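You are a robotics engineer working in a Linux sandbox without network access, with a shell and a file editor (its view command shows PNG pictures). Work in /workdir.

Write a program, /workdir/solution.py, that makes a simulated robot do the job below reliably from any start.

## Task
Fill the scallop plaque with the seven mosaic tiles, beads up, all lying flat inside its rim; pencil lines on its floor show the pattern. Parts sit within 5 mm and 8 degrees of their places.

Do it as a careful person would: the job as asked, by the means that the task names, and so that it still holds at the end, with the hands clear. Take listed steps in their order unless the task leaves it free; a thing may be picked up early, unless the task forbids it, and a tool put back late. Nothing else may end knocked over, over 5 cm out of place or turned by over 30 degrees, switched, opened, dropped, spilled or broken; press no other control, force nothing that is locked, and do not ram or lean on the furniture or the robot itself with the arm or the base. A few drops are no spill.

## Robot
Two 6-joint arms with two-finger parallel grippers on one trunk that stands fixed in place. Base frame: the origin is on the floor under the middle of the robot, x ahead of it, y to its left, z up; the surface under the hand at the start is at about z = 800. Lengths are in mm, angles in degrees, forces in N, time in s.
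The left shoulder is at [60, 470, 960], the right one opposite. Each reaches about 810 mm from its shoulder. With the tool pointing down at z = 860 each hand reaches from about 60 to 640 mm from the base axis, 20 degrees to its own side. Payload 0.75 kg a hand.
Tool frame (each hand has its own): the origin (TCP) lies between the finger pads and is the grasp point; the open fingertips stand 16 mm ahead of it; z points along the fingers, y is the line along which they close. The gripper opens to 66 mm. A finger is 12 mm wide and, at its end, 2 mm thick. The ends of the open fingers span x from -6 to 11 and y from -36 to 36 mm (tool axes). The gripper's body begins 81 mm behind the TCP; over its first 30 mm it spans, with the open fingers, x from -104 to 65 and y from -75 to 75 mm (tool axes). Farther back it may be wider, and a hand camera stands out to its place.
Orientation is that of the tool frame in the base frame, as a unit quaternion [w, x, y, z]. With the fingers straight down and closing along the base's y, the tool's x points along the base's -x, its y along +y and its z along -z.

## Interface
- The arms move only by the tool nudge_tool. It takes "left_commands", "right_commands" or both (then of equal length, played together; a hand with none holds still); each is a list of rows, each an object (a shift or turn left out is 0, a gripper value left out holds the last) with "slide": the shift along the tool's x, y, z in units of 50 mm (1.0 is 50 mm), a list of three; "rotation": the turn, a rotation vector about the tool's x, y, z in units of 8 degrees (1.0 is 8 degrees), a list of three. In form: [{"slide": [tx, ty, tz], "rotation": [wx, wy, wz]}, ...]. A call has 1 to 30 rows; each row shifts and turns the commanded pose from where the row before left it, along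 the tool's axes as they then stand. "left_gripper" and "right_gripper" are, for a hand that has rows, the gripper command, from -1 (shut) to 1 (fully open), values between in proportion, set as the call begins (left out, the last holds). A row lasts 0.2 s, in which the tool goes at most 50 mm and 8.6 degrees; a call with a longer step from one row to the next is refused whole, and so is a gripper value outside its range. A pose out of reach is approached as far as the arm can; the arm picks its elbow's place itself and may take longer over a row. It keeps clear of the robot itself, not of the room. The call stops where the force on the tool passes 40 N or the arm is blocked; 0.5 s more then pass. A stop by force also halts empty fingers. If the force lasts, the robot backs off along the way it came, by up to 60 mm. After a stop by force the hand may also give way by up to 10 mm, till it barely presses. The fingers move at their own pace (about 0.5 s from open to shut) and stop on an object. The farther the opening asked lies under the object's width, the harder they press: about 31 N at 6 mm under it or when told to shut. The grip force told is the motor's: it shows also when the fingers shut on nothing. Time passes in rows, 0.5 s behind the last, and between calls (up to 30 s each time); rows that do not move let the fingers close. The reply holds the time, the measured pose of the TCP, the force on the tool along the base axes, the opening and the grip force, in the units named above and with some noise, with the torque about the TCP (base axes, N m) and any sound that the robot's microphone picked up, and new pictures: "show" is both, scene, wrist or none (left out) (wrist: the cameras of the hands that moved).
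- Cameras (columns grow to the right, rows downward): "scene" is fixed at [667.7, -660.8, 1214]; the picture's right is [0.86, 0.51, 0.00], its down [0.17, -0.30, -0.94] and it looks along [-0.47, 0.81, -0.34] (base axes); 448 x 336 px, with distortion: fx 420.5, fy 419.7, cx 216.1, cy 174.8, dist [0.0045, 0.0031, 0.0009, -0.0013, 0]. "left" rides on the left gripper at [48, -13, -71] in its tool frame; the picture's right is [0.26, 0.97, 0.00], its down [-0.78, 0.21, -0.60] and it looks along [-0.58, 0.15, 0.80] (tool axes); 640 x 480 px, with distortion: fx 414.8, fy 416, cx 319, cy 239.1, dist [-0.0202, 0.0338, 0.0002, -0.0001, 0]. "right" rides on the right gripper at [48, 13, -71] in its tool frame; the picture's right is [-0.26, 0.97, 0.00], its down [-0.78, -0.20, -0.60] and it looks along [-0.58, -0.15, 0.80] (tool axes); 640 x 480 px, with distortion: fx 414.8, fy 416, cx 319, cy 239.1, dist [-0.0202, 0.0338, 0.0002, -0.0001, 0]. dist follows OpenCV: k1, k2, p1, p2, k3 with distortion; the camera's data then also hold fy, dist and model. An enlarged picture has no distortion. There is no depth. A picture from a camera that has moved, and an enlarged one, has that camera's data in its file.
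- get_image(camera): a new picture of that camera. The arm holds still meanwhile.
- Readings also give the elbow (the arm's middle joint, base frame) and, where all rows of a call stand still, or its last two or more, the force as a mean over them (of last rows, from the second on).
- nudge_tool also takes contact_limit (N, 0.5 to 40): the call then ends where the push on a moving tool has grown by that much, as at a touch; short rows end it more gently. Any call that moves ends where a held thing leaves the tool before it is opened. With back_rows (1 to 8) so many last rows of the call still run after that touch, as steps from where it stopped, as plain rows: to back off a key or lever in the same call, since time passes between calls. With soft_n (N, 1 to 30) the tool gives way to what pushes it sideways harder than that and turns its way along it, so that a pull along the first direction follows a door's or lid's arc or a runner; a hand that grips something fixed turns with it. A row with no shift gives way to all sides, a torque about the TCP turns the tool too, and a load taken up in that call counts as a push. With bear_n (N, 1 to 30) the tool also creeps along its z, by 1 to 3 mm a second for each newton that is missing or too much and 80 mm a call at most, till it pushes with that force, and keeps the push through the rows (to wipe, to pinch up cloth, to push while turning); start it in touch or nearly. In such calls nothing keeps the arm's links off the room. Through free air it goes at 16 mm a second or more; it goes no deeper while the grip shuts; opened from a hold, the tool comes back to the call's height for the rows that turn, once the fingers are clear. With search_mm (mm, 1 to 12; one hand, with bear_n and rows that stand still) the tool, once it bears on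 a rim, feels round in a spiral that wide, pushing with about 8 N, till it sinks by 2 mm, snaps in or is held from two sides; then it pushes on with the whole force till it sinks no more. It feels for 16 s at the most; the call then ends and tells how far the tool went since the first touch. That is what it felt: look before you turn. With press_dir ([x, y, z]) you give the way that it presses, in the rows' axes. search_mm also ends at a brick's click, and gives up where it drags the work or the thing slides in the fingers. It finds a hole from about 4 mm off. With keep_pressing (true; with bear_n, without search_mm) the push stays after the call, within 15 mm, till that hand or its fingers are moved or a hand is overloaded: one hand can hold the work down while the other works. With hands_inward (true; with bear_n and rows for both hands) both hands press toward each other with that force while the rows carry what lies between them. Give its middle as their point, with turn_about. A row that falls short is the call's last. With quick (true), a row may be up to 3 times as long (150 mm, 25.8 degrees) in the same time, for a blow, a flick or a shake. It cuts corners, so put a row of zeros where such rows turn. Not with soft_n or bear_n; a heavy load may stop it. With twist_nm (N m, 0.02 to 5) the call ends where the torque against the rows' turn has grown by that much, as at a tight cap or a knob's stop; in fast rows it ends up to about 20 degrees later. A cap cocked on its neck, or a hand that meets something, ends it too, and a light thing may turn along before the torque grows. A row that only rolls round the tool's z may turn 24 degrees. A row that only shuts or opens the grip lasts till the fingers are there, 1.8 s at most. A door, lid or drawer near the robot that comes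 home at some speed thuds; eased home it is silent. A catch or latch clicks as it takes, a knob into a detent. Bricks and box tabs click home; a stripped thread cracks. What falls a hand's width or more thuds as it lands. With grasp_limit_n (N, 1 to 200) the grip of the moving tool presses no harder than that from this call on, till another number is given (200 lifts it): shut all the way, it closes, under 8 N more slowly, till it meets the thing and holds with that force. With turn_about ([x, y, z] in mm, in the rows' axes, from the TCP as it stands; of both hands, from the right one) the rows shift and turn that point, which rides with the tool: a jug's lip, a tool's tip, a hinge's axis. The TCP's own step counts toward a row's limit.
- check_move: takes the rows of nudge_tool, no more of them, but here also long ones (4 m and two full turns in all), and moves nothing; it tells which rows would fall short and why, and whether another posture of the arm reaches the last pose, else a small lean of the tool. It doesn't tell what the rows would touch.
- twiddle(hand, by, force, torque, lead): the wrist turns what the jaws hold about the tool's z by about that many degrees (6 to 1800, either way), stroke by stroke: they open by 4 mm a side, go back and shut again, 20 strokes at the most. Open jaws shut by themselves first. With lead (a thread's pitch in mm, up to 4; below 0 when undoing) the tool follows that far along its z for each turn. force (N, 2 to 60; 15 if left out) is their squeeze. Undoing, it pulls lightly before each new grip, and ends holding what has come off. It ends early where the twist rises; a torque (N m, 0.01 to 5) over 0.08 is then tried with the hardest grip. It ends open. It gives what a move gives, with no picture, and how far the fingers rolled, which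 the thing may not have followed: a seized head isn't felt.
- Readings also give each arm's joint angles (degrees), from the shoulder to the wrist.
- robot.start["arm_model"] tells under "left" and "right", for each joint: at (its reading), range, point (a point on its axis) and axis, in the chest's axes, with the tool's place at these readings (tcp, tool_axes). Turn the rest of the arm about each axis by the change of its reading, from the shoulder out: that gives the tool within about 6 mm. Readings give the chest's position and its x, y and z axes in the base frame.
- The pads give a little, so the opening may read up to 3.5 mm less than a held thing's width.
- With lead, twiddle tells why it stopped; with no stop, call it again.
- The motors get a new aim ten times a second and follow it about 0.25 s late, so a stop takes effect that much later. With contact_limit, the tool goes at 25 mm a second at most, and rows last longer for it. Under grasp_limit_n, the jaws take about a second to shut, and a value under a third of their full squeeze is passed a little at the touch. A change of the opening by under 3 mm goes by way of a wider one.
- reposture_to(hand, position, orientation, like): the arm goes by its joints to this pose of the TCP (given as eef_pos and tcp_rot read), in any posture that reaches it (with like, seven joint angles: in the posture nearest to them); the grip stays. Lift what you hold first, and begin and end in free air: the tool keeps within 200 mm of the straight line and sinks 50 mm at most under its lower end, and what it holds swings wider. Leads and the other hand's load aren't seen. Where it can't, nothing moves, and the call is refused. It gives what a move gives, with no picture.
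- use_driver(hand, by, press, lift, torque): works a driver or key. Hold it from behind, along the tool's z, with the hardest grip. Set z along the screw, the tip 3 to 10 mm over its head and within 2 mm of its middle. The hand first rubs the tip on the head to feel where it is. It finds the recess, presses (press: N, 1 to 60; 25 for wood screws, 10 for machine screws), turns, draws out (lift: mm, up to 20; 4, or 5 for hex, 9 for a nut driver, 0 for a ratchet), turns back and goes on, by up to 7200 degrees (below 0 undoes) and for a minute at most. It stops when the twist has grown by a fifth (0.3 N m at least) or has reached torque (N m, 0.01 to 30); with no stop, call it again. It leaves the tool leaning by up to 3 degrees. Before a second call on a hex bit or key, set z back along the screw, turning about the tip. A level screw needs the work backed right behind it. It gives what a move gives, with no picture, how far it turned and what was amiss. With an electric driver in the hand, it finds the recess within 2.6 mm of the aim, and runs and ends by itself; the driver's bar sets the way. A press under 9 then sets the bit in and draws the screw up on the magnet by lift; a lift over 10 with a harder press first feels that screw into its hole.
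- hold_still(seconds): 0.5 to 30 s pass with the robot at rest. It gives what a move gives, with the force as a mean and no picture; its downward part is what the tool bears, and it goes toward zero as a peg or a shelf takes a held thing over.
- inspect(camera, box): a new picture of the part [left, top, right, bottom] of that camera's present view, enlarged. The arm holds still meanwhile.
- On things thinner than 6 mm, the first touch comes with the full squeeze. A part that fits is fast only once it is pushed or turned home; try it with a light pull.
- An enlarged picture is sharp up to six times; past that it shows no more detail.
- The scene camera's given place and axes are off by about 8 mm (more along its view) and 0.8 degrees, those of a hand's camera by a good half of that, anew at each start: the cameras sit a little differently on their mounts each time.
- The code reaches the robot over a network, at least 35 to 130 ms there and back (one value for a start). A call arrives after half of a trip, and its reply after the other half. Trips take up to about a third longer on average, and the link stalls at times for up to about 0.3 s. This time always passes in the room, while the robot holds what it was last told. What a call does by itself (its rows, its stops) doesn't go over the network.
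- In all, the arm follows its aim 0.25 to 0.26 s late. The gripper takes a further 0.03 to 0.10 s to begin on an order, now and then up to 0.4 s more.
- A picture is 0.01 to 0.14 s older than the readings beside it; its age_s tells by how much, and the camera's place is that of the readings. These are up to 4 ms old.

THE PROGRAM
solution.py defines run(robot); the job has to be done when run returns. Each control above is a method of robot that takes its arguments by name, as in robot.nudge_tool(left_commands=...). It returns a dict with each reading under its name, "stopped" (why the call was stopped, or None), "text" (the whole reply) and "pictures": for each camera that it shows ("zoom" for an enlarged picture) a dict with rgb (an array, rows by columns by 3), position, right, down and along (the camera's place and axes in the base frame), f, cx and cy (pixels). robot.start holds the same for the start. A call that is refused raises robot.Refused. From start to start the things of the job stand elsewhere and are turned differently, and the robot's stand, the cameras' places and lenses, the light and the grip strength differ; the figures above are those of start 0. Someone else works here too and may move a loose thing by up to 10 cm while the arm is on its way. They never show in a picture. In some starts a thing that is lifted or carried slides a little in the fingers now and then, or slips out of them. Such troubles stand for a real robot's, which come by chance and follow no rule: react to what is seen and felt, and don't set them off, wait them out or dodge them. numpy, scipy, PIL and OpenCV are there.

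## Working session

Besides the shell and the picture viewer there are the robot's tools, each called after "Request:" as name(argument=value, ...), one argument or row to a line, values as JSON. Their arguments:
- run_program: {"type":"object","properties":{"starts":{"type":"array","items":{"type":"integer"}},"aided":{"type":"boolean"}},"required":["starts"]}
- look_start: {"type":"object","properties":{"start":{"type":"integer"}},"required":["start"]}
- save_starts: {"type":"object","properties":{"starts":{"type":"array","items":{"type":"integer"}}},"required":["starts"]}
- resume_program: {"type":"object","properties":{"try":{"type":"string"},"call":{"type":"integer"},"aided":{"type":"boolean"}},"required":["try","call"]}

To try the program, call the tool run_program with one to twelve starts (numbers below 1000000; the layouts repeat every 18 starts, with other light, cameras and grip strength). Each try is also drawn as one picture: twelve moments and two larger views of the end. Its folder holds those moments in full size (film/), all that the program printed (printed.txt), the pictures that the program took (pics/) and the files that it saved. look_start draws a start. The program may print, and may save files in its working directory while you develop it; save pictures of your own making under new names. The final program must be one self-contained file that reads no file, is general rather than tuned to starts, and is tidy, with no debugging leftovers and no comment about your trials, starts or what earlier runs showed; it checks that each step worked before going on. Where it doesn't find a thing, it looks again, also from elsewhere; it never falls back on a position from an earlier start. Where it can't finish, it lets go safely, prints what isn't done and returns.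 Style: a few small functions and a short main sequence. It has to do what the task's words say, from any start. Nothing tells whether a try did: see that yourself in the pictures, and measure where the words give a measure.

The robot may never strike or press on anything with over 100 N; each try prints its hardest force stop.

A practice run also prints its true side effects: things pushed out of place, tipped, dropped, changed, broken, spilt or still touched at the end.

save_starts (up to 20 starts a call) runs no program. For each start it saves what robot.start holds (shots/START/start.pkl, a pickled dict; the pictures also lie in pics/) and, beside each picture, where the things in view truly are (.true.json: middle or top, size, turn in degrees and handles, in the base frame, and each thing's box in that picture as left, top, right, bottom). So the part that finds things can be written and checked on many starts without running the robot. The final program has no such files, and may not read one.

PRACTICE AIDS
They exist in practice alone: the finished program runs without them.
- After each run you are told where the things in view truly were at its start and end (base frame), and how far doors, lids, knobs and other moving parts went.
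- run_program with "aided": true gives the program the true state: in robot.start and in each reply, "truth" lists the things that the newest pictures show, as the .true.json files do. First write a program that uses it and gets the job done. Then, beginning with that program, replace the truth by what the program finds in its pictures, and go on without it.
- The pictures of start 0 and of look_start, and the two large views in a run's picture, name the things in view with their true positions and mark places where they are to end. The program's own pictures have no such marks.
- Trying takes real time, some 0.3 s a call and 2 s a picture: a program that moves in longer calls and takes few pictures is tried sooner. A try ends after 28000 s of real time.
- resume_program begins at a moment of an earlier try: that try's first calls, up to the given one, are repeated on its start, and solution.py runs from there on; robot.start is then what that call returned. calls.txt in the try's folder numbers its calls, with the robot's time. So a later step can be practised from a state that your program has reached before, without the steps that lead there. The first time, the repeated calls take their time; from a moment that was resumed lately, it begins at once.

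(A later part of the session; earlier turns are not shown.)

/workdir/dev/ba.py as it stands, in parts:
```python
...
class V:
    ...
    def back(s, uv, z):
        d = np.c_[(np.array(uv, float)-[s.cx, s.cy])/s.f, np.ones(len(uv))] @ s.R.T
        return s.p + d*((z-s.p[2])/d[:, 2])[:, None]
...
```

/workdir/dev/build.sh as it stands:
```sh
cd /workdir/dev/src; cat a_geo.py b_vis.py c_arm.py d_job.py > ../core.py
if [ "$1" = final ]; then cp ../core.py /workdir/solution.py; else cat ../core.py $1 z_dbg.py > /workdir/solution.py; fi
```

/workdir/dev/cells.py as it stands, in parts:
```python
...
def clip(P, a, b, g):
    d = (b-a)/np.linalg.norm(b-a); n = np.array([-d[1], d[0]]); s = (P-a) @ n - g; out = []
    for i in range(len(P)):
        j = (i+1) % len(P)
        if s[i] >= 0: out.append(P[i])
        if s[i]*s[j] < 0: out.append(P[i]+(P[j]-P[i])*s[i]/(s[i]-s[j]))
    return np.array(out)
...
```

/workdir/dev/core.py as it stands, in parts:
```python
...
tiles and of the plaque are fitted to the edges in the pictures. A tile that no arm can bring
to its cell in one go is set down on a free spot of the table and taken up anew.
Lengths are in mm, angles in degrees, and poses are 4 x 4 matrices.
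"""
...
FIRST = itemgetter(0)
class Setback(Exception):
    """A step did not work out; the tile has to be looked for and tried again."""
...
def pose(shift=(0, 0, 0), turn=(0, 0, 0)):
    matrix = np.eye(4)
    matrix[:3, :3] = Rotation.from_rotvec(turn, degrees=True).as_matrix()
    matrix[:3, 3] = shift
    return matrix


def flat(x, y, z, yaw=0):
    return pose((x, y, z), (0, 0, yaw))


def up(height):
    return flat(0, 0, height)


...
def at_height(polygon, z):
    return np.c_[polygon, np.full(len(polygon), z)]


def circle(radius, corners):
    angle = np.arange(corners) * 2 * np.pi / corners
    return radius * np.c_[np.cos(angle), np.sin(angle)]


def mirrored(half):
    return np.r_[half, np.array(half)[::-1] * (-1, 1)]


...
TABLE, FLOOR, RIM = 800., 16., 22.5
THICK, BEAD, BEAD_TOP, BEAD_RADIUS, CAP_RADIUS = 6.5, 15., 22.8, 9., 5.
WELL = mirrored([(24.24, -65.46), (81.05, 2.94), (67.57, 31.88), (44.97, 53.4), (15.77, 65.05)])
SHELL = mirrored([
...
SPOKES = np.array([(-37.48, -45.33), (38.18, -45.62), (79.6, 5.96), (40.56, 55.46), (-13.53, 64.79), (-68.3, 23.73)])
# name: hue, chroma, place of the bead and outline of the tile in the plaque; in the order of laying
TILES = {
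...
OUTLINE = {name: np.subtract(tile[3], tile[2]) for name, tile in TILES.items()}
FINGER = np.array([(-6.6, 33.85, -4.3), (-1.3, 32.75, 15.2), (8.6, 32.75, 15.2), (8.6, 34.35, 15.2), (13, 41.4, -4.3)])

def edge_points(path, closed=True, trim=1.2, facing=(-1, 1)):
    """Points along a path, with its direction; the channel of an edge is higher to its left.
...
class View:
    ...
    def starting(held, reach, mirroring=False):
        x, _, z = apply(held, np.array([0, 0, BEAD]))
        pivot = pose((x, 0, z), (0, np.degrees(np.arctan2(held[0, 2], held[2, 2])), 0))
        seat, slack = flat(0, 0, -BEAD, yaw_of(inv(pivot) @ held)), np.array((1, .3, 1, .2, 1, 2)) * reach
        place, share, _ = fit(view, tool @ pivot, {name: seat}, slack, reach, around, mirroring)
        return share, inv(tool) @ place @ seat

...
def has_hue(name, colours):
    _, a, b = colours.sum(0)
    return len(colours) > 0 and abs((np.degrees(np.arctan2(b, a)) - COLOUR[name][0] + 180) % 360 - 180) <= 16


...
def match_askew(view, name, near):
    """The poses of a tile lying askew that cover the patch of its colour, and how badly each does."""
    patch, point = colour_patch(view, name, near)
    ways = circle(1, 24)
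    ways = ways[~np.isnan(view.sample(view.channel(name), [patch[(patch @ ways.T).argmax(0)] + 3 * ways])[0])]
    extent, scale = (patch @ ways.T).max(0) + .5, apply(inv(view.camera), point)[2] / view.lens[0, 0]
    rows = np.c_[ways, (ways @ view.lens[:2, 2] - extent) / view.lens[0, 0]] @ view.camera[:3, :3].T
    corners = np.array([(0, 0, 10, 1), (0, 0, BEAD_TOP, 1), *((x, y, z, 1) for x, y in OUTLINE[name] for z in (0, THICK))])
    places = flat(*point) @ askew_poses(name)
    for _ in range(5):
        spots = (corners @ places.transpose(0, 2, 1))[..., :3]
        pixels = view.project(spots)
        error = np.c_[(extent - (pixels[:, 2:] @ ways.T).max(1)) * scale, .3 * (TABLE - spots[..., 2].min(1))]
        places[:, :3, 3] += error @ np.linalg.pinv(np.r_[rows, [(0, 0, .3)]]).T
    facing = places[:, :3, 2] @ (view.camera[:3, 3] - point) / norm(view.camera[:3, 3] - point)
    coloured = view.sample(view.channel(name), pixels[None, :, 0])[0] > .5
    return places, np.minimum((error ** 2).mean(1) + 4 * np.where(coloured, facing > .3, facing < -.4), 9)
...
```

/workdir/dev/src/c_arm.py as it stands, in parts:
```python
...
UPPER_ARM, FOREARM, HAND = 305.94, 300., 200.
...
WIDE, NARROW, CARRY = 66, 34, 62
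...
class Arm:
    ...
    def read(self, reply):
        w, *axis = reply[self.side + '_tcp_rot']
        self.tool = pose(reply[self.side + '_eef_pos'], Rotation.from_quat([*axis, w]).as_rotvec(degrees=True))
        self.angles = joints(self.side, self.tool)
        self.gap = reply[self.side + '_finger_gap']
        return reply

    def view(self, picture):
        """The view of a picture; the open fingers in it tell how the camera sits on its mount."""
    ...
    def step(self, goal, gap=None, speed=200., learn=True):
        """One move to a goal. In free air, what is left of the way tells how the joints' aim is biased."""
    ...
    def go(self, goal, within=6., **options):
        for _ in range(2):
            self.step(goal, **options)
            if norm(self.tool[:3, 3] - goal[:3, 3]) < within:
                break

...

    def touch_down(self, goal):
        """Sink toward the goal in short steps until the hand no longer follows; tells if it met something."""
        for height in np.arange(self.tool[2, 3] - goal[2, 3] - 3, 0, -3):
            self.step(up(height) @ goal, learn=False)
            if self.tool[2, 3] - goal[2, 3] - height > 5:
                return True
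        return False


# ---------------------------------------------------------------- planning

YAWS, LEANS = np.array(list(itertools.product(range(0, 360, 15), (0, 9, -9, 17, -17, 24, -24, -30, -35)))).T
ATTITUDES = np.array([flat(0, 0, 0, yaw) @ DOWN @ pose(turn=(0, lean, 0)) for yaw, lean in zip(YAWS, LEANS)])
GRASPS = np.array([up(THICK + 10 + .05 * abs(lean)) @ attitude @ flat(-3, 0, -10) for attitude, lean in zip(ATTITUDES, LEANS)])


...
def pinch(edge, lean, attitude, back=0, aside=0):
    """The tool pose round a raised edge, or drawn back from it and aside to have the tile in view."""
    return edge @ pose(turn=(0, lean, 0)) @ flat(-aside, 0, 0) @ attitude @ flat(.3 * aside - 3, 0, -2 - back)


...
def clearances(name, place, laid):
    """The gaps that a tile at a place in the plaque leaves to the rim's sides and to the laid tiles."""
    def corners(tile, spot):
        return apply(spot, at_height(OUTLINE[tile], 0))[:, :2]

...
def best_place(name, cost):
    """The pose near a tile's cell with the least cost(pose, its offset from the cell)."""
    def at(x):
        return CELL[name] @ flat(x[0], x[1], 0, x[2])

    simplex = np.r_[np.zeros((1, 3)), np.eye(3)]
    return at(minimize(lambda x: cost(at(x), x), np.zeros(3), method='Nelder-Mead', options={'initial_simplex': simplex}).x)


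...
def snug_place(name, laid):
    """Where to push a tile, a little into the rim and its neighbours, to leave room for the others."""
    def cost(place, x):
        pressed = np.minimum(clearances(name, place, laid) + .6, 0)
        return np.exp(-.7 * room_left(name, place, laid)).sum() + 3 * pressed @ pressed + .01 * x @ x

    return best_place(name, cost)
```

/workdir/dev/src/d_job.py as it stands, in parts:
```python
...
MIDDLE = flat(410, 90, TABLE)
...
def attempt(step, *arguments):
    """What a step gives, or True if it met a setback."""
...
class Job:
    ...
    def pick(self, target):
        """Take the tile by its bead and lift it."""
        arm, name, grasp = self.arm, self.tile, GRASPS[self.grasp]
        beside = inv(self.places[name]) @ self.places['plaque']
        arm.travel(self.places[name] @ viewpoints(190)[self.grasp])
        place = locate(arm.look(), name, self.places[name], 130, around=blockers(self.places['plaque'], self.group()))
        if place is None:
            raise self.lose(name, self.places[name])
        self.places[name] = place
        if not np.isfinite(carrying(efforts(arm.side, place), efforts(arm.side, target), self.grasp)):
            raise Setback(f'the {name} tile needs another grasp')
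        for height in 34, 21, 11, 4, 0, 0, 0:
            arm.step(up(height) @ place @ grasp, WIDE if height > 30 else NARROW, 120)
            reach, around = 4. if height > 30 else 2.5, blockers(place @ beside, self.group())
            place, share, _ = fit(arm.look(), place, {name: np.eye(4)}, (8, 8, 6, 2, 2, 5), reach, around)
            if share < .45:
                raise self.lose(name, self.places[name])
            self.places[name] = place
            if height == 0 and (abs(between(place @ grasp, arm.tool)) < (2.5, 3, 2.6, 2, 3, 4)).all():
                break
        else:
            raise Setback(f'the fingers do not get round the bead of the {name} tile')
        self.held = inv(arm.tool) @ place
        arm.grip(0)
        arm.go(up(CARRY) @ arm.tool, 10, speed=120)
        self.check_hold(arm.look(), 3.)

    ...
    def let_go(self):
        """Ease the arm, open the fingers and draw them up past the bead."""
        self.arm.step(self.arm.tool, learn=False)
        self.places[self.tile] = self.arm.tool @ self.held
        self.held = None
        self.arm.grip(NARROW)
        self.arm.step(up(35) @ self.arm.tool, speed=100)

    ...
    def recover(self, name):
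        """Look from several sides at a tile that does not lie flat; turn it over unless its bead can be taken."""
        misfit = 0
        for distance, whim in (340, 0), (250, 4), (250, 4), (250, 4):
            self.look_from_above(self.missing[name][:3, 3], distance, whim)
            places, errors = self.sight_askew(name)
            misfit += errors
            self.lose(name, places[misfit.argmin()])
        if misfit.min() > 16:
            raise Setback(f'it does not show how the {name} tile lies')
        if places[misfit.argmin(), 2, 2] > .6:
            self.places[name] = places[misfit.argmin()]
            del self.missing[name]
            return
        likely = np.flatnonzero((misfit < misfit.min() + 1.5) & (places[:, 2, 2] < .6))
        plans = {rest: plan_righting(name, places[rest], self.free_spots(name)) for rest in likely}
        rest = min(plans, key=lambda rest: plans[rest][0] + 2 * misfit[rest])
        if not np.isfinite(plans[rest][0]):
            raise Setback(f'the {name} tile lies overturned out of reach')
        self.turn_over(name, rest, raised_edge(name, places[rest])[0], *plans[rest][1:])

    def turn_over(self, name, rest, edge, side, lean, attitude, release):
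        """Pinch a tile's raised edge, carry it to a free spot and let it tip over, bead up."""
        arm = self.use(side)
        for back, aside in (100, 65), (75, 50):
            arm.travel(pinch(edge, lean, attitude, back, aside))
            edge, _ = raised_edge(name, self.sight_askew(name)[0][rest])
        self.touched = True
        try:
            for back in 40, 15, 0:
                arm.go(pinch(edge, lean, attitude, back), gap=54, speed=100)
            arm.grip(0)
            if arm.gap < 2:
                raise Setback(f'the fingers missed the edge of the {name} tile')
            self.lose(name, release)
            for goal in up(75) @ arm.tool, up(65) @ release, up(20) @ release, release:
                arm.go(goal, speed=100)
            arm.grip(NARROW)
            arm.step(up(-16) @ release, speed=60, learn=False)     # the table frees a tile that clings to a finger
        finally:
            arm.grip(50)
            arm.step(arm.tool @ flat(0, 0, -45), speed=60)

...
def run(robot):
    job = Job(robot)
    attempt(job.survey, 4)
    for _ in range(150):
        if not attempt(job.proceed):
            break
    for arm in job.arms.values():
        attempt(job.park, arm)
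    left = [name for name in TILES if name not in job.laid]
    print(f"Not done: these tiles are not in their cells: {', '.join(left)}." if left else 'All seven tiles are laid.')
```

View /workdir/dev/v.png

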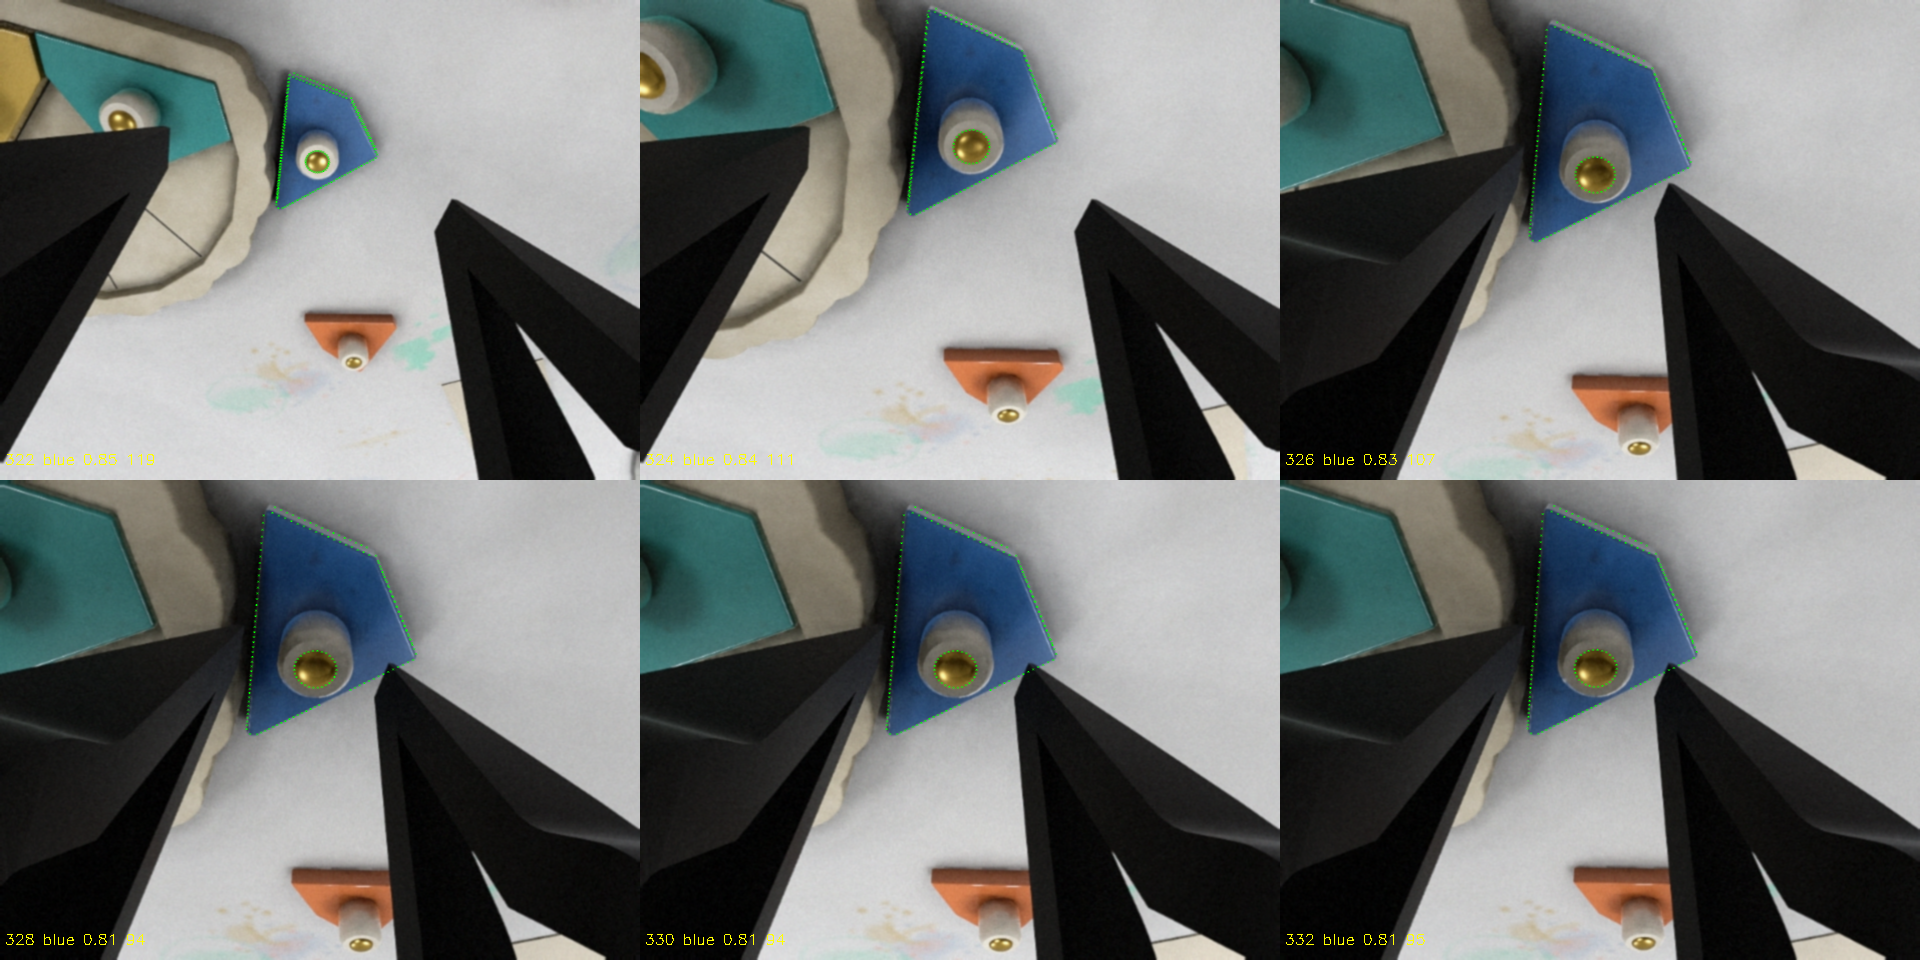

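```bash
cd /workdir/runs; python3 - <<'EOF'
import re,glob,numpy as np
rows={}
for f in sorted(glob.glob('017_*/trace.txt')+glob.glob('018_*/trace.txt')+glob.glob('02[012]_*/trace.txt')):
    lines=open(f).read().split('\n'); i=0
    for i,l in enumerate(lines):
        if ' ROUTE ' in l:
            k=None
            for m in lines[i+1:]:
                if 'grip' in m or 'SETBACK' in m or 'ROUTE' in m: break
                if ' locate ' in m: k=0; continue
                if k is not None and ' step ' in m:
                    e=np.array(re.search(r'err \[(.*?)\]',m)[1].split(),float); rows.setdefault(k,[]).append((e[2],f,m[:10])); k+=1
for k,v in rows.items():
    z=np.array([a[0] for a in v]); print(k,len(z),np.percentile(z,[0,1,50,99,100]).round(1),[(a[0],a[1][:12],a[2]) for a in sorted(v)[-4:]])
EOF
```

```text
0 522 [-5.7 -3.2  0.2  3.8  8.4] [(np.float64(4.2), '020_start4/t', '[857 1334]'), (np.float64(4.2), '020_start4/t', '[941 1470]'), (np.float64(6.3), '020_start4/t', '[367 561] '), (np.float64(8.4), '018_start65/', '[313 410] ')]
1 476 [-5.6 -3.   0.3  3.1  4.6] [(np.float64(3.5), '018_start57/', '[189 287] '), (np.float64(3.8), '020_start4/t', '[127 216] '), (np.float64(3.9), '018_start59/', '[25 50]   '), (np.float64(4.6), '017_start41/', '[153 220] ')]
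2 475 [-4.1 -2.5  0.3  3.6  6.7] [(np.float64(4.5), '020_start4/t', '[417 621] '), (np.float64(4.9), '021_start16/', '[926 1338]'), (np.float64(6.1), '022_start5/t', '[940 1300]'), (np.float64(6.7), '020_start1/t', '[777 1092]')]
3 475 [-5.2 -2.4  0.2  3.4 12.7] [(np.float64(4.6), '018_start60/', '[433 543] '), (np.float64(6.2), '020_start4/t', '[839 1296]'), (np.float64(7.7), '022_start2/t', '[329 445] '), (np.float64(12.7), '020_start1/t', '[779 1093]')]
4 474 [-4.1 -2.7  0.1  3.3 11.9] [(np.float64(3.5), '018_start60/', '[182 255] '), (np.float64(3.6), '021_start16/', '[240 359] '), (np.float64(6.7), '022_start4/t', '[1089 1632'), (np.float64(11.9), '022_start2/t', '[331 447] ')]
5 246 [-4.8 -4.3 -1.   2.   6.8] [(np.float64(1.9), '018_start60/', '[107 146] '), (np.float64(2.1), '021_start16/', '[242 361] '), (np.float64(5.3), '022_start2/t', '[881 1136]'), (np.float64(6.8), '022_start4/t', '[1091 1634')]
6 231 [-4.  -3.2 -0.4  2.3  6.9] [(np.float64(2.3), '017_start41/', '[218 296] '), (np.float64(2.3), '018_start54/', '[371 461] '), (np.float64(2.7), '017_start13/', '[271 380] '), (np.float64(6.9), '022_start4/t', '[1093 1636')]
7 227 [-4.  -2.6 -0.1  2.9  4.6] [(np.float64(2.6), '017_start16/', '[81 116]  '), (np.float64(3.0), '017_start13/', '[33 62]   '), (np.float64(3.9), '017_start44/', '[335 454] '), (np.float64(4.6), '017_start47/', '[361 458] ')]
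8 227 [-4.6 -2.7  0.3  2.7  5.5] [(np.float64(2.3), '018_start60/', '[849 1008]'), (np.float64(2.9), '017_start47/', '[404 506] '), (np.float64(5.1), '018_start60/', '[352 456] '), (np.float64(5.5), '018_start57/', '[363 520] ')]
9 227 [-5.1 -2.9  0.2  3.   5. ] [(np.float64(2.3), '018_start65/', '[155 216] '), (np.float64(3.2), '017_start12/', '[234 294] '), (np.float64(4.5), '017_start17/', '[79 109]  '), (np.float64(5.0), '017_start13/', '[111 167] ')]
10 227 [-5.2 -3.   0.1  2.2  2.4] [(np.float64(2.2), '017_start41/', '[133 186] '), (np.float64(2.2), '017_start47/', '[240 308] '), (np.float64(2.3), '017_start13/', '[112 168] '), (np.float64(2.4), '017_start12/', '[197 249] ')]
11 227 [-3.5 -2.6  0.1  3.   4.1] [(np.float64(2.9), '017_start17/', '[81 112]  '), (np.float64(3.0), '017_start13/', '[113 170] '), (np.float64(3.2), '018_start60/', '[773 917] '), (np.float64(4.1), '018_start60/', '[855 1014]')]
12 227 [-3.6 -3.   0.   2.2  4.7] [(np.float64(2.0), '018_start60/', '[857 1015]'), (np.float64(2.3), '018_start60/', '[452 568] '), (np.float64(3.1), '018_start60/', '[904 1067]'), (np.float64(4.7), '017_start13/', '[114 171] ')]
13 227 [-3.4 -2.5  0.1  3.2  5.2] [(np.float64(2.8), '017_start12/', '[157 198] '), (np.float64(3.4), '018_start61/', '[184 236] '), (np.float64(4.0), '017_start12/', '[449 543] '), (np.float64(5.2), '017_start13/', '[115 173] ')]
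14 226 [-2.4 -2.  -0.   2.5  4.1] [(np.float64(2.3), '018_start65/', '[385 488] '), (np.float64(2.6), '017_start47/', '[162 217] '), (np.float64(2.9), '017_start16/', '[88 125]  '), (np.float64(4.1), '018_start60/', '[618 744] ')]
15 226 [-3.6 -2.4  0.2  2.8  5.6] [(np.float64(2.7), '017_start41/', '[272 362] '), (np.float64(2.8), '017_start17/', '[85 117]  '), (np.float64(4.2), '018_start60/', '[458 574] '), (np.float64(5.6), '018_start60/', '[620 746] ')]
16 226 [-2.6 -2.4  0.5  2.7  5.6] [(np.float64(2.6), '018_start64/', '[39 60]   '), (np.float64(2.7), '018_start58/', '[56 89]   '), (np.float64(3.3), '018_start60/', '[411 514] '), (np.float64(5.6), '018_start60/', '[460 575] ')]
17 226 [-1.3 -1.2  0.2  3.7  4.1] [(np.float64(3.7), '017_start15/', '[119 169] '), (np.float64(3.7), '017_start47/', '[422 523] '), (np.float64(3.9), '018_start63/', '[120 169] '), (np.float64(4.1), '017_start44/', '[104 157] ')]
18 226 [-3.2 -2.2  0.5  6.   6.7] [(np.float64(5.8), '018_start62/', '[116 202] '), (np.float64(6.1), '017_start44/', '[228 316] '), (np.float64(6.3), '017_start44/', '[105 158] '), (np.float64(6.7), '017_start15/', '[120 170] ')]
19 207 [-3.9 -2.8  0.9  6.9  7.4] [(np.float64(6.5), '018_start63/', '[122 172] '), (np.float64(6.9), '017_start13/', '[207 298] '), (np.float64(6.9), '017_start20/', '[86 126]  '), (np.float64(7.4), '018_start62/', '[265 394] ')]
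20 100 [-3.4 -2.3  0.7  7.7  7.8] [(np.float64(7.4), '018_start57/', '[138 212] '), (np.float64(7.5), '018_start65/', '[43 66]   '), (np.float64(7.7), '018_start58/', '[99 150]  '), (np.float64(7.8), '017_start47/', '[44 72]   ')]
21 75 [-2.4 -2.3  0.1  6.9  6.9] [(np.float64(4.4), '018_start60/', '[632 756] '), (np.float64(6.0), '017_start12/', '[208 264] '), (np.float64(6.9), '017_start15/', '[44 69]   '), (np.float64(6.9), '018_start65/', '[128 179] ')]
22 38 [-2.9 -2.7  0.   4.7  5.3] [(np.float64(2.3), '017_start12/', '[173 222] '), (np.float64(2.3), '018_start65/', '[46 70]   '), (np.float64(3.8), '018_start60/', '[472 586] '), (np.float64(5.3), '018_start60/', '[634 758] ')]
23 8 [-1.5 -1.4  0.3  5.2  5.5] [(np.float64(0.3), '018_start60/', '[636 759] '), (np.float64(0.7), '018_start61/', '[204 255] '), (np.float64(1.5), '017_start47/', '[433 536] '), (np.float64(5.5), '018_start60/', '[474 588] ')]
24 4 [-0.4 -0.4  0.2  2.2  2.2] [(np.float64(-0.4), '018_start60/', '[476 590] '), (np.float64(-0.3), '018_start60/', '[638 761] '), (np.float64(0.7), '017_start13/', '[473 624] '), (np.float64(2.2), '018_start61/', '[206 257] ')]
25 4 [-2.  -2.  -0.1  2.1  2.1] [(np.float64(-2.0), '017_start13/', '[475 626] '), (np.float64(-0.6), '018_start60/', '[478 592] '), (np.float64(0.5), '018_start61/', '[208 259] '), (np.float64(2.1), '018_start60/', '[640 763] ')]
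26 4 [-0.8 -0.8 -0.1  0.5  0.5] [(np.float64(-0.8), '018_start60/', '[642 764] '), (np.float64(-0.6), '018_start61/', '[210 262] '), (np.float64(0.3), '017_start13/', '[477 628] '), (np.float64(0.5), '018_start60/', '[480 594] ')]
27 4 [-0.4 -0.4  0.8  1.4  1.4] [(np.float64(-0.4), '018_start60/', '[482 595] '), (np.float64(0.6), '018_start61/', '[211 264] '), (np.float64(1.1), '017_start13/', '[479 630] '), (np.float64(1.4), '018_start60/', '[644 766] ')]
28 3 [-0.1 -0.1  1.3  3.9  4. ] [(np.float64(-0.1), '017_start13/', '[481 632] '), (np.float64(1.3), '018_start60/', '[484 597] '), (np.float64(4.0), '018_start60/', '[646 768] ')]
29 3 [2.1 2.1 3.7 5.2 5.2] [(np.float64(2.1), '017_start13/', '[483 636] '), (np.float64(3.7), '018_start60/', '[486 599] '), (np.float64(5.2), '018_start60/', '[648 770] ')]
30 3 [-1.8 -1.8  0.4  5.4  5.5] [(np.float64(-1.8), '018_start60/', '[650 772] '), (np.float64(0.4), '017_start13/', '[484 638] '), (np.float64(5.5), '018_start60/', '[488 601] ')]
31 2 [-2.3 -2.3 -1.2 -0.2 -0.2] [(np.float64(-2.3), '018_start60/', '[490 603] '), (np.float64(-0.2), '018_start60/', '[652 774] ')]
32 2 [-0.2 -0.2  0.6  1.3  1.3] [(np.float64(-0.2), '018_start60/', '[654 775] '), (np.float64(1.3), '018_start60/', '[492 605] ')]
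33 2 [0.4 0.4 1.1 1.8 1.8] [(np.float64(0.4), '018_start60/', '[656 777] '), (np.float64(1.8), '018_start60/', '[494 606] ')]
34 2 [0.7 0.7 1.  1.2 1.2] [(np.float64(0.7), '018_start60/', '[496 608] '), (np.float64(1.2), '018_start60/', '[658 779] ')]
35 2 [1.2 1.2 2.8 4.4 4.4] [(np.float64(1.2), '018_start60/', '[498 610] '), (np.float64(4.4), '018_start60/', '[660 780] ')]
36 2 [3.6 3.6 4.4 5.3 5.3] [(np.float64(3.6), '018_start60/', '[500 612] '), (np.float64(5.3), '018_start60/', '[662 782] ')]
37 2 [2.9 2.9 4.2 5.6 5.6] [(np.float64(2.9), '018_start60/', '[664 784] '), (np.float64(5.6), '018_start60/', '[502 614] ')]
38 2 [-0.9 -0.9 -0.2  0.6  0.6] [(np.float64(-0.9), '018_start60/', '[666 786] '), (np.float64(0.6), '018_start60/', '[504 616] ')]
39 2 [-0.3 -0.3  0.2  0.8  0.8] [(np.float64(-0.3), '018_start60/', '[668 787] '), (np.float64(0.8), '018_start60/', '[506 618] ')]
40 2 [-2.1 -2.1 -0.6  0.9  0.9] [(np.float64(-2.1), '018_start60/', '[670 789] '), (np.float64(0.9), '018_start60/', '[508 619] ')]
41 2 [0.7 0.7 1.  1.2 1.2] [(np.float64(0.7), '018_start60/', '[510 621] '), (np.float64(1.2), '018_start60/', '[672 791] ')]
42 2 [1.2 1.2 3.1 4.9 4.9] [(np.float64(1.2), '018_start60/', '[512 623] '), (np.float64(4.9), '018_start60/', '[674 793] ')]
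43 2 [4.3 4.3 4.6 4.9 4.9] [(np.float64(4.3), '018_start60/', '[514 625] '), (np.float64(4.9), '018_start60/', '[676 794] ')]
44 2 [-0.7 -0.6  2.2  5.1  5.2] [(np.float64(-0.7), '018_start60/', '[678 796] '), (np.float64(5.2), '018_start60/', '[516 627] ')]
45 2 [0.3 0.3 0.4 0.4 0.4] [(np.float64(0.3), '018_start60/', '[680 798] '), (np.float64(0.4), '018_start60/', '[518 629] ')]
46 2 [-1.3 -1.3 -0.7 -0.1 -0.1] [(np.float64(-1.3), '018_start60/', '[682 800] '), (np.float64(-0.1), '018_start60/', '[520 630] ')]
47 2 [0.3 0.3 1.2 2.2 2.2] [(np.float64(0.3), '018_start60/', '[522 632] '), (np.float64(2.2), '018_start60/', '[684 801] ')]
48 2 [0.3 0.3 1.  1.6 1.6] [(np.float64(0.3), '018_start60/', '[524 634] '), (np.float64(1.6), '018_start60/', '[686 803] ')]
49 2 [1.  1.  2.8 4.7 4.7] [(np.float64(1.0), '018_start60/', '[526 636] '), (np.float64(4.7), '018_start60/', '[688 805] ')]
50 2 [3.1 3.1 4.4 5.6 5.6] [(np.float64(3.1), '018_start60/', '[528 638] '), (np.float64(5.6), '018_start60/', '[690 807] ')]
51 2 [-2.8 -2.7  1.4  5.5  5.6] [(np.float64(-2.8), '018_start60/', '[692 808] '), (np.float64(5.6), '018_start60/', '[530 640] ')]
52 2 [-0.4 -0.4  0.2  0.8  0.8] [(np.float64(-0.4), '018_start60/', '[532 641] '), (np.float64(0.8), '018_start60/', '[694 810] ')]
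53 2 [-0.8 -0.8 -0.3  0.2  0.2] [(np.float64(-0.8), '018_start60/', '[534 643] '), (np.float64(0.2), '018_start60/', '[696 812] ')]
54 2 [0.9 0.9 1.4 1.8 1.8] [(np.float64(0.9), '018_start60/', '[698 814] '), (np.float64(1.8), '018_start60/', '[536 645] ')]
55 2 [-1.8 -1.8 -0.1  1.6  1.6] [(np.float64(-1.8), '018_start60/', '[538 647] '), (np.float64(1.6), '018_start60/', '[700 816] ')]
56 2 [1.8 1.8 2.9 4.1 4.1] [(np.float64(1.8), '018_start60/', '[540 649] '), (np.float64(4.1), '018_start60/', '[702 818] ')]
57 2 [4.  4.  4.8 5.6 5.6] [(np.float64(4.0), '018_start60/', '[542 651] '), (np.float64(5.6), '018_start60/', '[704 819] ')]
58 2 [-0.4 -0.3  2.6  5.4  5.5] [(np.float64(-0.4), '018_start60/', '[706 821] '), (np.float64(5.5), '018_start60/', '[544 653] ')]
59 2 [0.2 0.2 0.4 0.7 0.7] [(np.float64(0.2), '018_start60/', '[546 654] '), (np.float64(0.7), '018_start60/', '[708 823] ')]
60 2 [0.  0.  0.4 0.9 0.9] [(np.float64(0.0), '018_start60/', '[548 656] '), (np.float64(0.9), '018_start60/', '[710 825] ')]
61 2 [-0.1 -0.1  0.1  0.3  0.3] [(np.float64(-0.1), '018_start60/', '[712 826] '), (np.float64(0.3), '018_start60/', '[550 658] ')]
62 2 [1.3 1.3 2.4 3.6 3.6] [(np.float64(1.3), '018_start60/', '[714 828] '), (np.float64(3.6), '018_start60/', '[552 660] ')]
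63 1 [1.4 1.4 1.4 1.4 1.4] [(np.float64(1.4), '018_start60/', '[554 662] ')]
64 1 [4.1 4.1 4.1 4.1 4.1] [(np.float64(4.1), '018_start60/', '[556 664] ')]
65 1 [4.8 4.8 4.8 4.8 4.8] [(np.float64(4.8), '018_start60/', '[558 666] ')]
66 1 [0.2 0.2 0.2 0.2 0.2] [(np.float64(0.2), '018_start60/', '[560 667] ')]
```

```bash
cd /workdir/dev; python3 - <<'EOF'
p='src/c_arm.py'; s=open(p).read()
s=s.replace('''    def touch_down(self, goal):''','''    def close_in(self, goal, gap):
        """A short step of the empty hand toward a tile, given up if something holds the fingers back."""
        self.step(goal, gap, 120)
        if self.tool[2, 3] - goal[2, 3] > 7:
            raise Setback(f'something is in the way of the {self.side} hand')

    def touch_down(self, goal):''')
open(p,'w').write(s)
p='src/d_job.py'; s=open(p).read()
s=s.replace("arm.step(up(height) @ place @ grasp, WIDE if height > 30 else NARROW, 120)","arm.close_in(up(height) @ place @ grasp, WIDE if height > 30 else NARROW)")
s=s.replace("arm.go(pinch(edge, lean, attitude, back), gap=54, speed=100)","arm.close_in(pinch(edge, lean, attitude, back), 54)")
s=s.replace("rest = min(plans, key=lambda rest: plans[rest][0] + 2 * misfit[rest])","rest = min(plans, key=lambda rest: plans[rest][0] + misfit[rest] + self.random.uniform(0, self.tries[name]))")
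s=s.replace('''        return True


def run(robot):''','''        return True

    def unhand(self):
        """Lower a tile that is still held until it meets something, and let it go."""
        if self.held is not None:
            self.arm.touch_down(up(TABLE - 25 - (self.arm.tool @ self.held)[2, 3]) @ self.arm.tool)
            self.let_go()


def run(robot):''')
s=s.replace('''    for arm in job.arms.values():
        attempt(job.park, arm)''','''    attempt(job.unhand)
    for arm in job.arms.values():
        attempt(job.park, arm)''')
open(p,'w').write(s)
EOF
sh build.sh; awk 'length>120 {print FILENAME": "FNR": "length": "$0}' src/[a-d]_*.py; python3 -m pyflakes core.py 2>&1 | head; wc -l core.py
```

```text
src/a_geo.py: 89: 130:     'yellow': (89, 48, (1.2, -47.1), [(-23.9, -64.7), (23.9, -64.7), (38.6, -47), (21.5, -24.9), (-28.5, -35.4), (-38.4, -47.2)]),
src/a_geo.py: 92: 140:     'purple': (304, 35, (-34.5, 36), [(-14, 64.3), (-15.6, 64.3), (-44.6, 52.8), (-66.9, 31.4), (-70.1, 24.7), (-23.3, 13), (-11.3, 20.8)]),
src/a_geo.py: 93: 121:     'orange': (52, 44, (48.1, 23.9), [(78.6, 6.5), (66.9, 31.4), (44.6, 52.8), (40.6, 54.3), (20.7, 11.1), (23.7, 6.5)]),
src/a_geo.py: 134: 121:     slab = [edge_points(at_height(OUTLINE[name], z), facing=facing) for z, facing in ((THICK, (-1, .45)), (0, (.36, 1)))]
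src/b_vis.py: 128: 130:         slid = max((starting(pose((0, 0, sunk), (0, tilt, 0)) @ last, 3.) for sunk in (0, 5) for tilt in (0, -10, 10)), key=FIRST)
src/b_vis.py: 199: 133:         if 200 < area < 4000 and norm(point - near) < 300 and has_hue(name, view.lab[cv2.fillPoly(0 * view.chroma, [patch], 1) > 0]):
src/b_vis.py: 213: 123:     corners = np.array([(0, 0, 10, 1), (0, 0, BEAD_TOP, 1), *((x, y, z, 1) for x, y in OUTLINE[name] for z in (0, THICK))])
src/c_arm.py: 14: 121:     bend = np.arccos(np.clip((x * x + y * y + z * z - UPPER_ARM ** 2 - FOREARM ** 2) / (2 * UPPER_ARM * FOREARM), -1, 1))
src/c_arm.py: 161: 127: GRASPS = np.array([up(THICK + 10 + .05 * abs(lean)) @ attitude @ flat(-3, 0, -10) for attitude, lean in zip(ATTITUDES, LEANS)])
src/c_arm.py: 271: 124:     return at(minimize(lambda x: cost(at(x), x), np.zeros(3), method='Nelder-Mead', options={'initial_simplex': simplex}).x)
src/c_arm.py: 276: 123:     return best_place(name, lambda place, x: np.exp(-2 * clearances(name, place, laid)).sum() + .002 * (x * x) @ (1, 1, 4))
src/d_job.py: 364: 123:         """Tiles that lie askew in the plaque come first, the last one handled before the others; troublesome ones wait."""
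src/d_job.py: 365: 122:         apart = name not in self.places or norm(self.places[name][:2, 3] - self.places.get('plaque', MIDDLE)[:2, 3]) > 100
python3.13: No module named pyflakes
1077 core.py
```

```bash
cd /workdir/dev; python3 - <<'EOF'
def sub(p,*pairs):
    s=open(p).read()
    for a,b in pairs:
        assert s.count(a)==1,(p,a)
        s=s.replace(a,b)
    open(p,'w').write(s)
s=open('src/a_geo.py').read()
a=s.index("# name: hue, chroma"); b=s.index("FINGER = ")
s=s[:a]+'''# Each tile in the plaque, in the order of laying: the place of its bead, then its corners.
TILES = {
    'yellow': [(1.2, -47.1), (-23.9, -64.7), (23.9, -64.7), (38.6, -47), (21.5, -24.9), (-28.5, -35.4), (-38.4, -47.2)],
    'teal': [(-48.7, -6.1), (-70.5, 23.8), (-80.2, 3.1), (-39.1, -46.4), (-29.2, -34.8), (-23.8, 12.1)],
    'blue': [(45.3, -13.3), (39.3, -46.2), (80.2, 3.1), (79.1, 5.5), (23.9, 5.5), (22.2, -24.2)],
    'purple': [(-34.5, 36), (-14, 64.3), (-15.6, 64.3), (-44.6, 52.8), (-66.9, 31.4), (-70.1, 24.7), (-23.3, 13),
               (-11.3, 20.8)],
    'orange': [(48.1, 23.9), (78.6, 6.5), (66.9, 31.4), (44.6, 52.8), (40.6, 54.3), (20.7, 11.1), (23.7, 6.5)],
    'green': [(10.1, 41.2), (39.7, 54.7), (15.6, 64.3), (-13, 64.3), (-10.3, 20.9), (19.8, 11.6)],
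    'pink': [(-3, -7.3), (-28.2, -34.4), (21.2, -24), (22.9, 5.8), (19.8, 10.6), (-10.7, 20), (-22.7, 12.1)],
}
CELL = {name: flat(*bead, FLOOR) for name, (bead, *_) in TILES.items()}
OUTLINE = {name: np.subtract(corners, bead) for name, (bead, *corners) in TILES.items()}
# Hue and chroma in the Lab colour space.
COLOUR = {'yellow': (89, 48), 'teal': (192, 25), 'blue': (273, 26), 'purple': (304, 35), 'orange': (52, 44),
          'green': (140, 36), 'pink': (24, 25), 'gold': (88, 42), 'wood': (91, 13)}
'''+s[b:]
open('src/a_geo.py','w').write(s)
sub('src/a_geo.py',
('''    slab = [edge_points(at_height(OUTLINE[name], z), facing=facing) for z, facing in ((THICK, (-1, .45)), (0, (.36, 1)))]
    return {name: np.concatenate(slab), 'gold': edge_points(at_height(circle(CAP_RADIUS, 30), BEAD_TOP), trim=0)}
''','''    upper = edge_points(at_height(OUTLINE[name], THICK), facing=(-1, .45))
    lower = edge_points(at_height(OUTLINE[name], 0), facing=(.36, 1))
    return {name: np.r_[upper, lower], 'gold': edge_points(at_height(circle(CAP_RADIUS, 30), BEAD_TOP), trim=0)}
'''),
('''to its cell in one go is set down on a free spot of the table and taken up anew.
''','''to its cell in one go is set down on a free spot of the table and taken up anew. One that is
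moved or slips away is looked for again, and turned over if it lies bead down.
'''),
('''WELL = mirrored(''','''# The plaque: the inner and the outer edge of its rim, and the ends of the pencil lines.
WELL = mirrored('''))
sub('src/b_vis.py',
('''        slid = max((starting(pose((0, 0, sunk), (0, tilt, 0)) @ last, 3.) for sunk in (0, 5) for tilt in (0, -10, 10)), key=FIRST)
''','''        slides = [pose((0, 0, sunk), (0, tilt, 0)) for sunk in (0, 5) for tilt in (0, -10, 10)]
        slid = max((starting(slide @ last, 3.) for slide in slides), key=FIRST)
'''),
('''        if 200 < area < 4000 and norm(point - near) < 300 and has_hue(name, view.lab[cv2.fillPoly(0 * view.chroma, [patch], 1) > 0]):
            found.append((area / (1 + (norm(point - near) / 80) ** 4), patch[:, 0], point))
''','''        off = norm(point - near)
        if 200 < area < 4000 and off < 300 and has_hue(name, view.lab[cv2.fillPoly(0 * view.chroma, [patch], 1) > 0]):
            found.append((area / (1 + (off / 80) ** 4), patch[:, 0], point))
'''),
('''    corners = np.array([(0, 0, 10, 1), (0, 0, BEAD_TOP, 1), *((x, y, z, 1) for x, y in OUTLINE[name] for z in (0, THICK))])
''','''    bead, slab = [(0, 0, 10, 1), (0, 0, BEAD_TOP, 1)], [(x, y, z, 1) for x, y in OUTLINE[name] for z in (0, THICK)]
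'''),
('''        spots = (corners @ places.transpose(0, 2, 1))[..., :3]''','''        spots = (np.array(bead + slab) @ places.transpose(0, 2, 1))[..., :3]'''))
sub('src/c_arm.py',
('''    bend = np.arccos(np.clip((x * x + y * y + z * z - UPPER_ARM ** 2 - FOREARM ** 2) / (2 * UPPER_ARM * FOREARM), -1, 1))
''','''    cosine = (x * x + y * y + z * z - UPPER_ARM ** 2 - FOREARM ** 2) / (2 * UPPER_ARM * FOREARM)
    bend = np.arccos(np.clip(cosine, -1, 1))
'''),
('''GRASPS = np.array([up(THICK + 10 + .05 * abs(lean)) @ attitude @ flat(-3, 0, -10) for attitude, lean in zip(ATTITUDES, LEANS)])''',
 '''GRASPS = np.array([up(THICK + 10 + .05 * abs(lean)) for lean in LEANS]) @ ATTITUDES @ flat(-3, 0, -10)'''),
('''    simplex = np.r_[np.zeros((1, 3)), np.eye(3)]
    return at(minimize(lambda x: cost(at(x), x), np.zeros(3), method='Nelder-Mead', options={'initial_simplex': simplex}).x)
''','''    options = {'initial_simplex': np.r_[np.zeros((1, 3)), np.eye(3)]}
    return at(minimize(lambda x: cost(at(x), x), np.zeros(3), method='Nelder-Mead', options=options).x)
'''),
('''    return best_place(name, lambda place, x: np.exp(-2 * clearances(name, place, laid)).sum() + .002 * (x * x) @ (1, 1, 4))
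''','''    def cost(place, x):
        return np.exp(-2 * clearances(name, place, laid)).sum() + .002 * (x * x) @ (1, 1, 4)

    return best_place(name, cost)
'''))
sub('src/d_job.py',
('''        """Tiles that lie askew in the plaque come first, the last one handled before the others; troublesome ones wait."""
        apart = name not in self.places or norm(self.places[name][:2, 3] - self.places.get('plaque', MIDDLE)[:2, 3]) > 100
''','''        """Tiles lying askew in the plaque come first, the last one handled before the others; troublesome ones wait."""
        plaque = self.places.get('plaque', MIDDLE)
        apart = name not in self.places or norm(self.places[name][:2, 3] - plaque[:2, 3]) > 100
'''))
EOF
sh build.sh; awk 'length>120 {print FILENAME": "FNR": "length": "$0}' src/[a-d]_*.py
python3 - <<'EOF'
import numpy as np
A={};B={}
exec(open('/workdir/dev/core.py').read(),A); exec(open('/workdir/dev/good_0956.py').read().split('# ---------------------------------------------------------------- development logging')[0],B)
for k in 'CELL','OUTLINE','COLOUR': print(k,all(np.allclose(A[k][n],B[k][n]) for n in B[k]), list(A[k])==list(B[k]))
print(np.allclose(A['GRASPS'],B['GRASPS']),all(np.allclose(A['EDGES'][n][c],B['EDGES'][n][c]) for n in B['EDGES'] for c in B['EDGES'][n]))
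EOF
grep -c x_flip ../solution.py; grep -n "DROP" ../solution.py
```

```text
CELL True True
OUTLINE True True
COLOUR True True
True True
0
```

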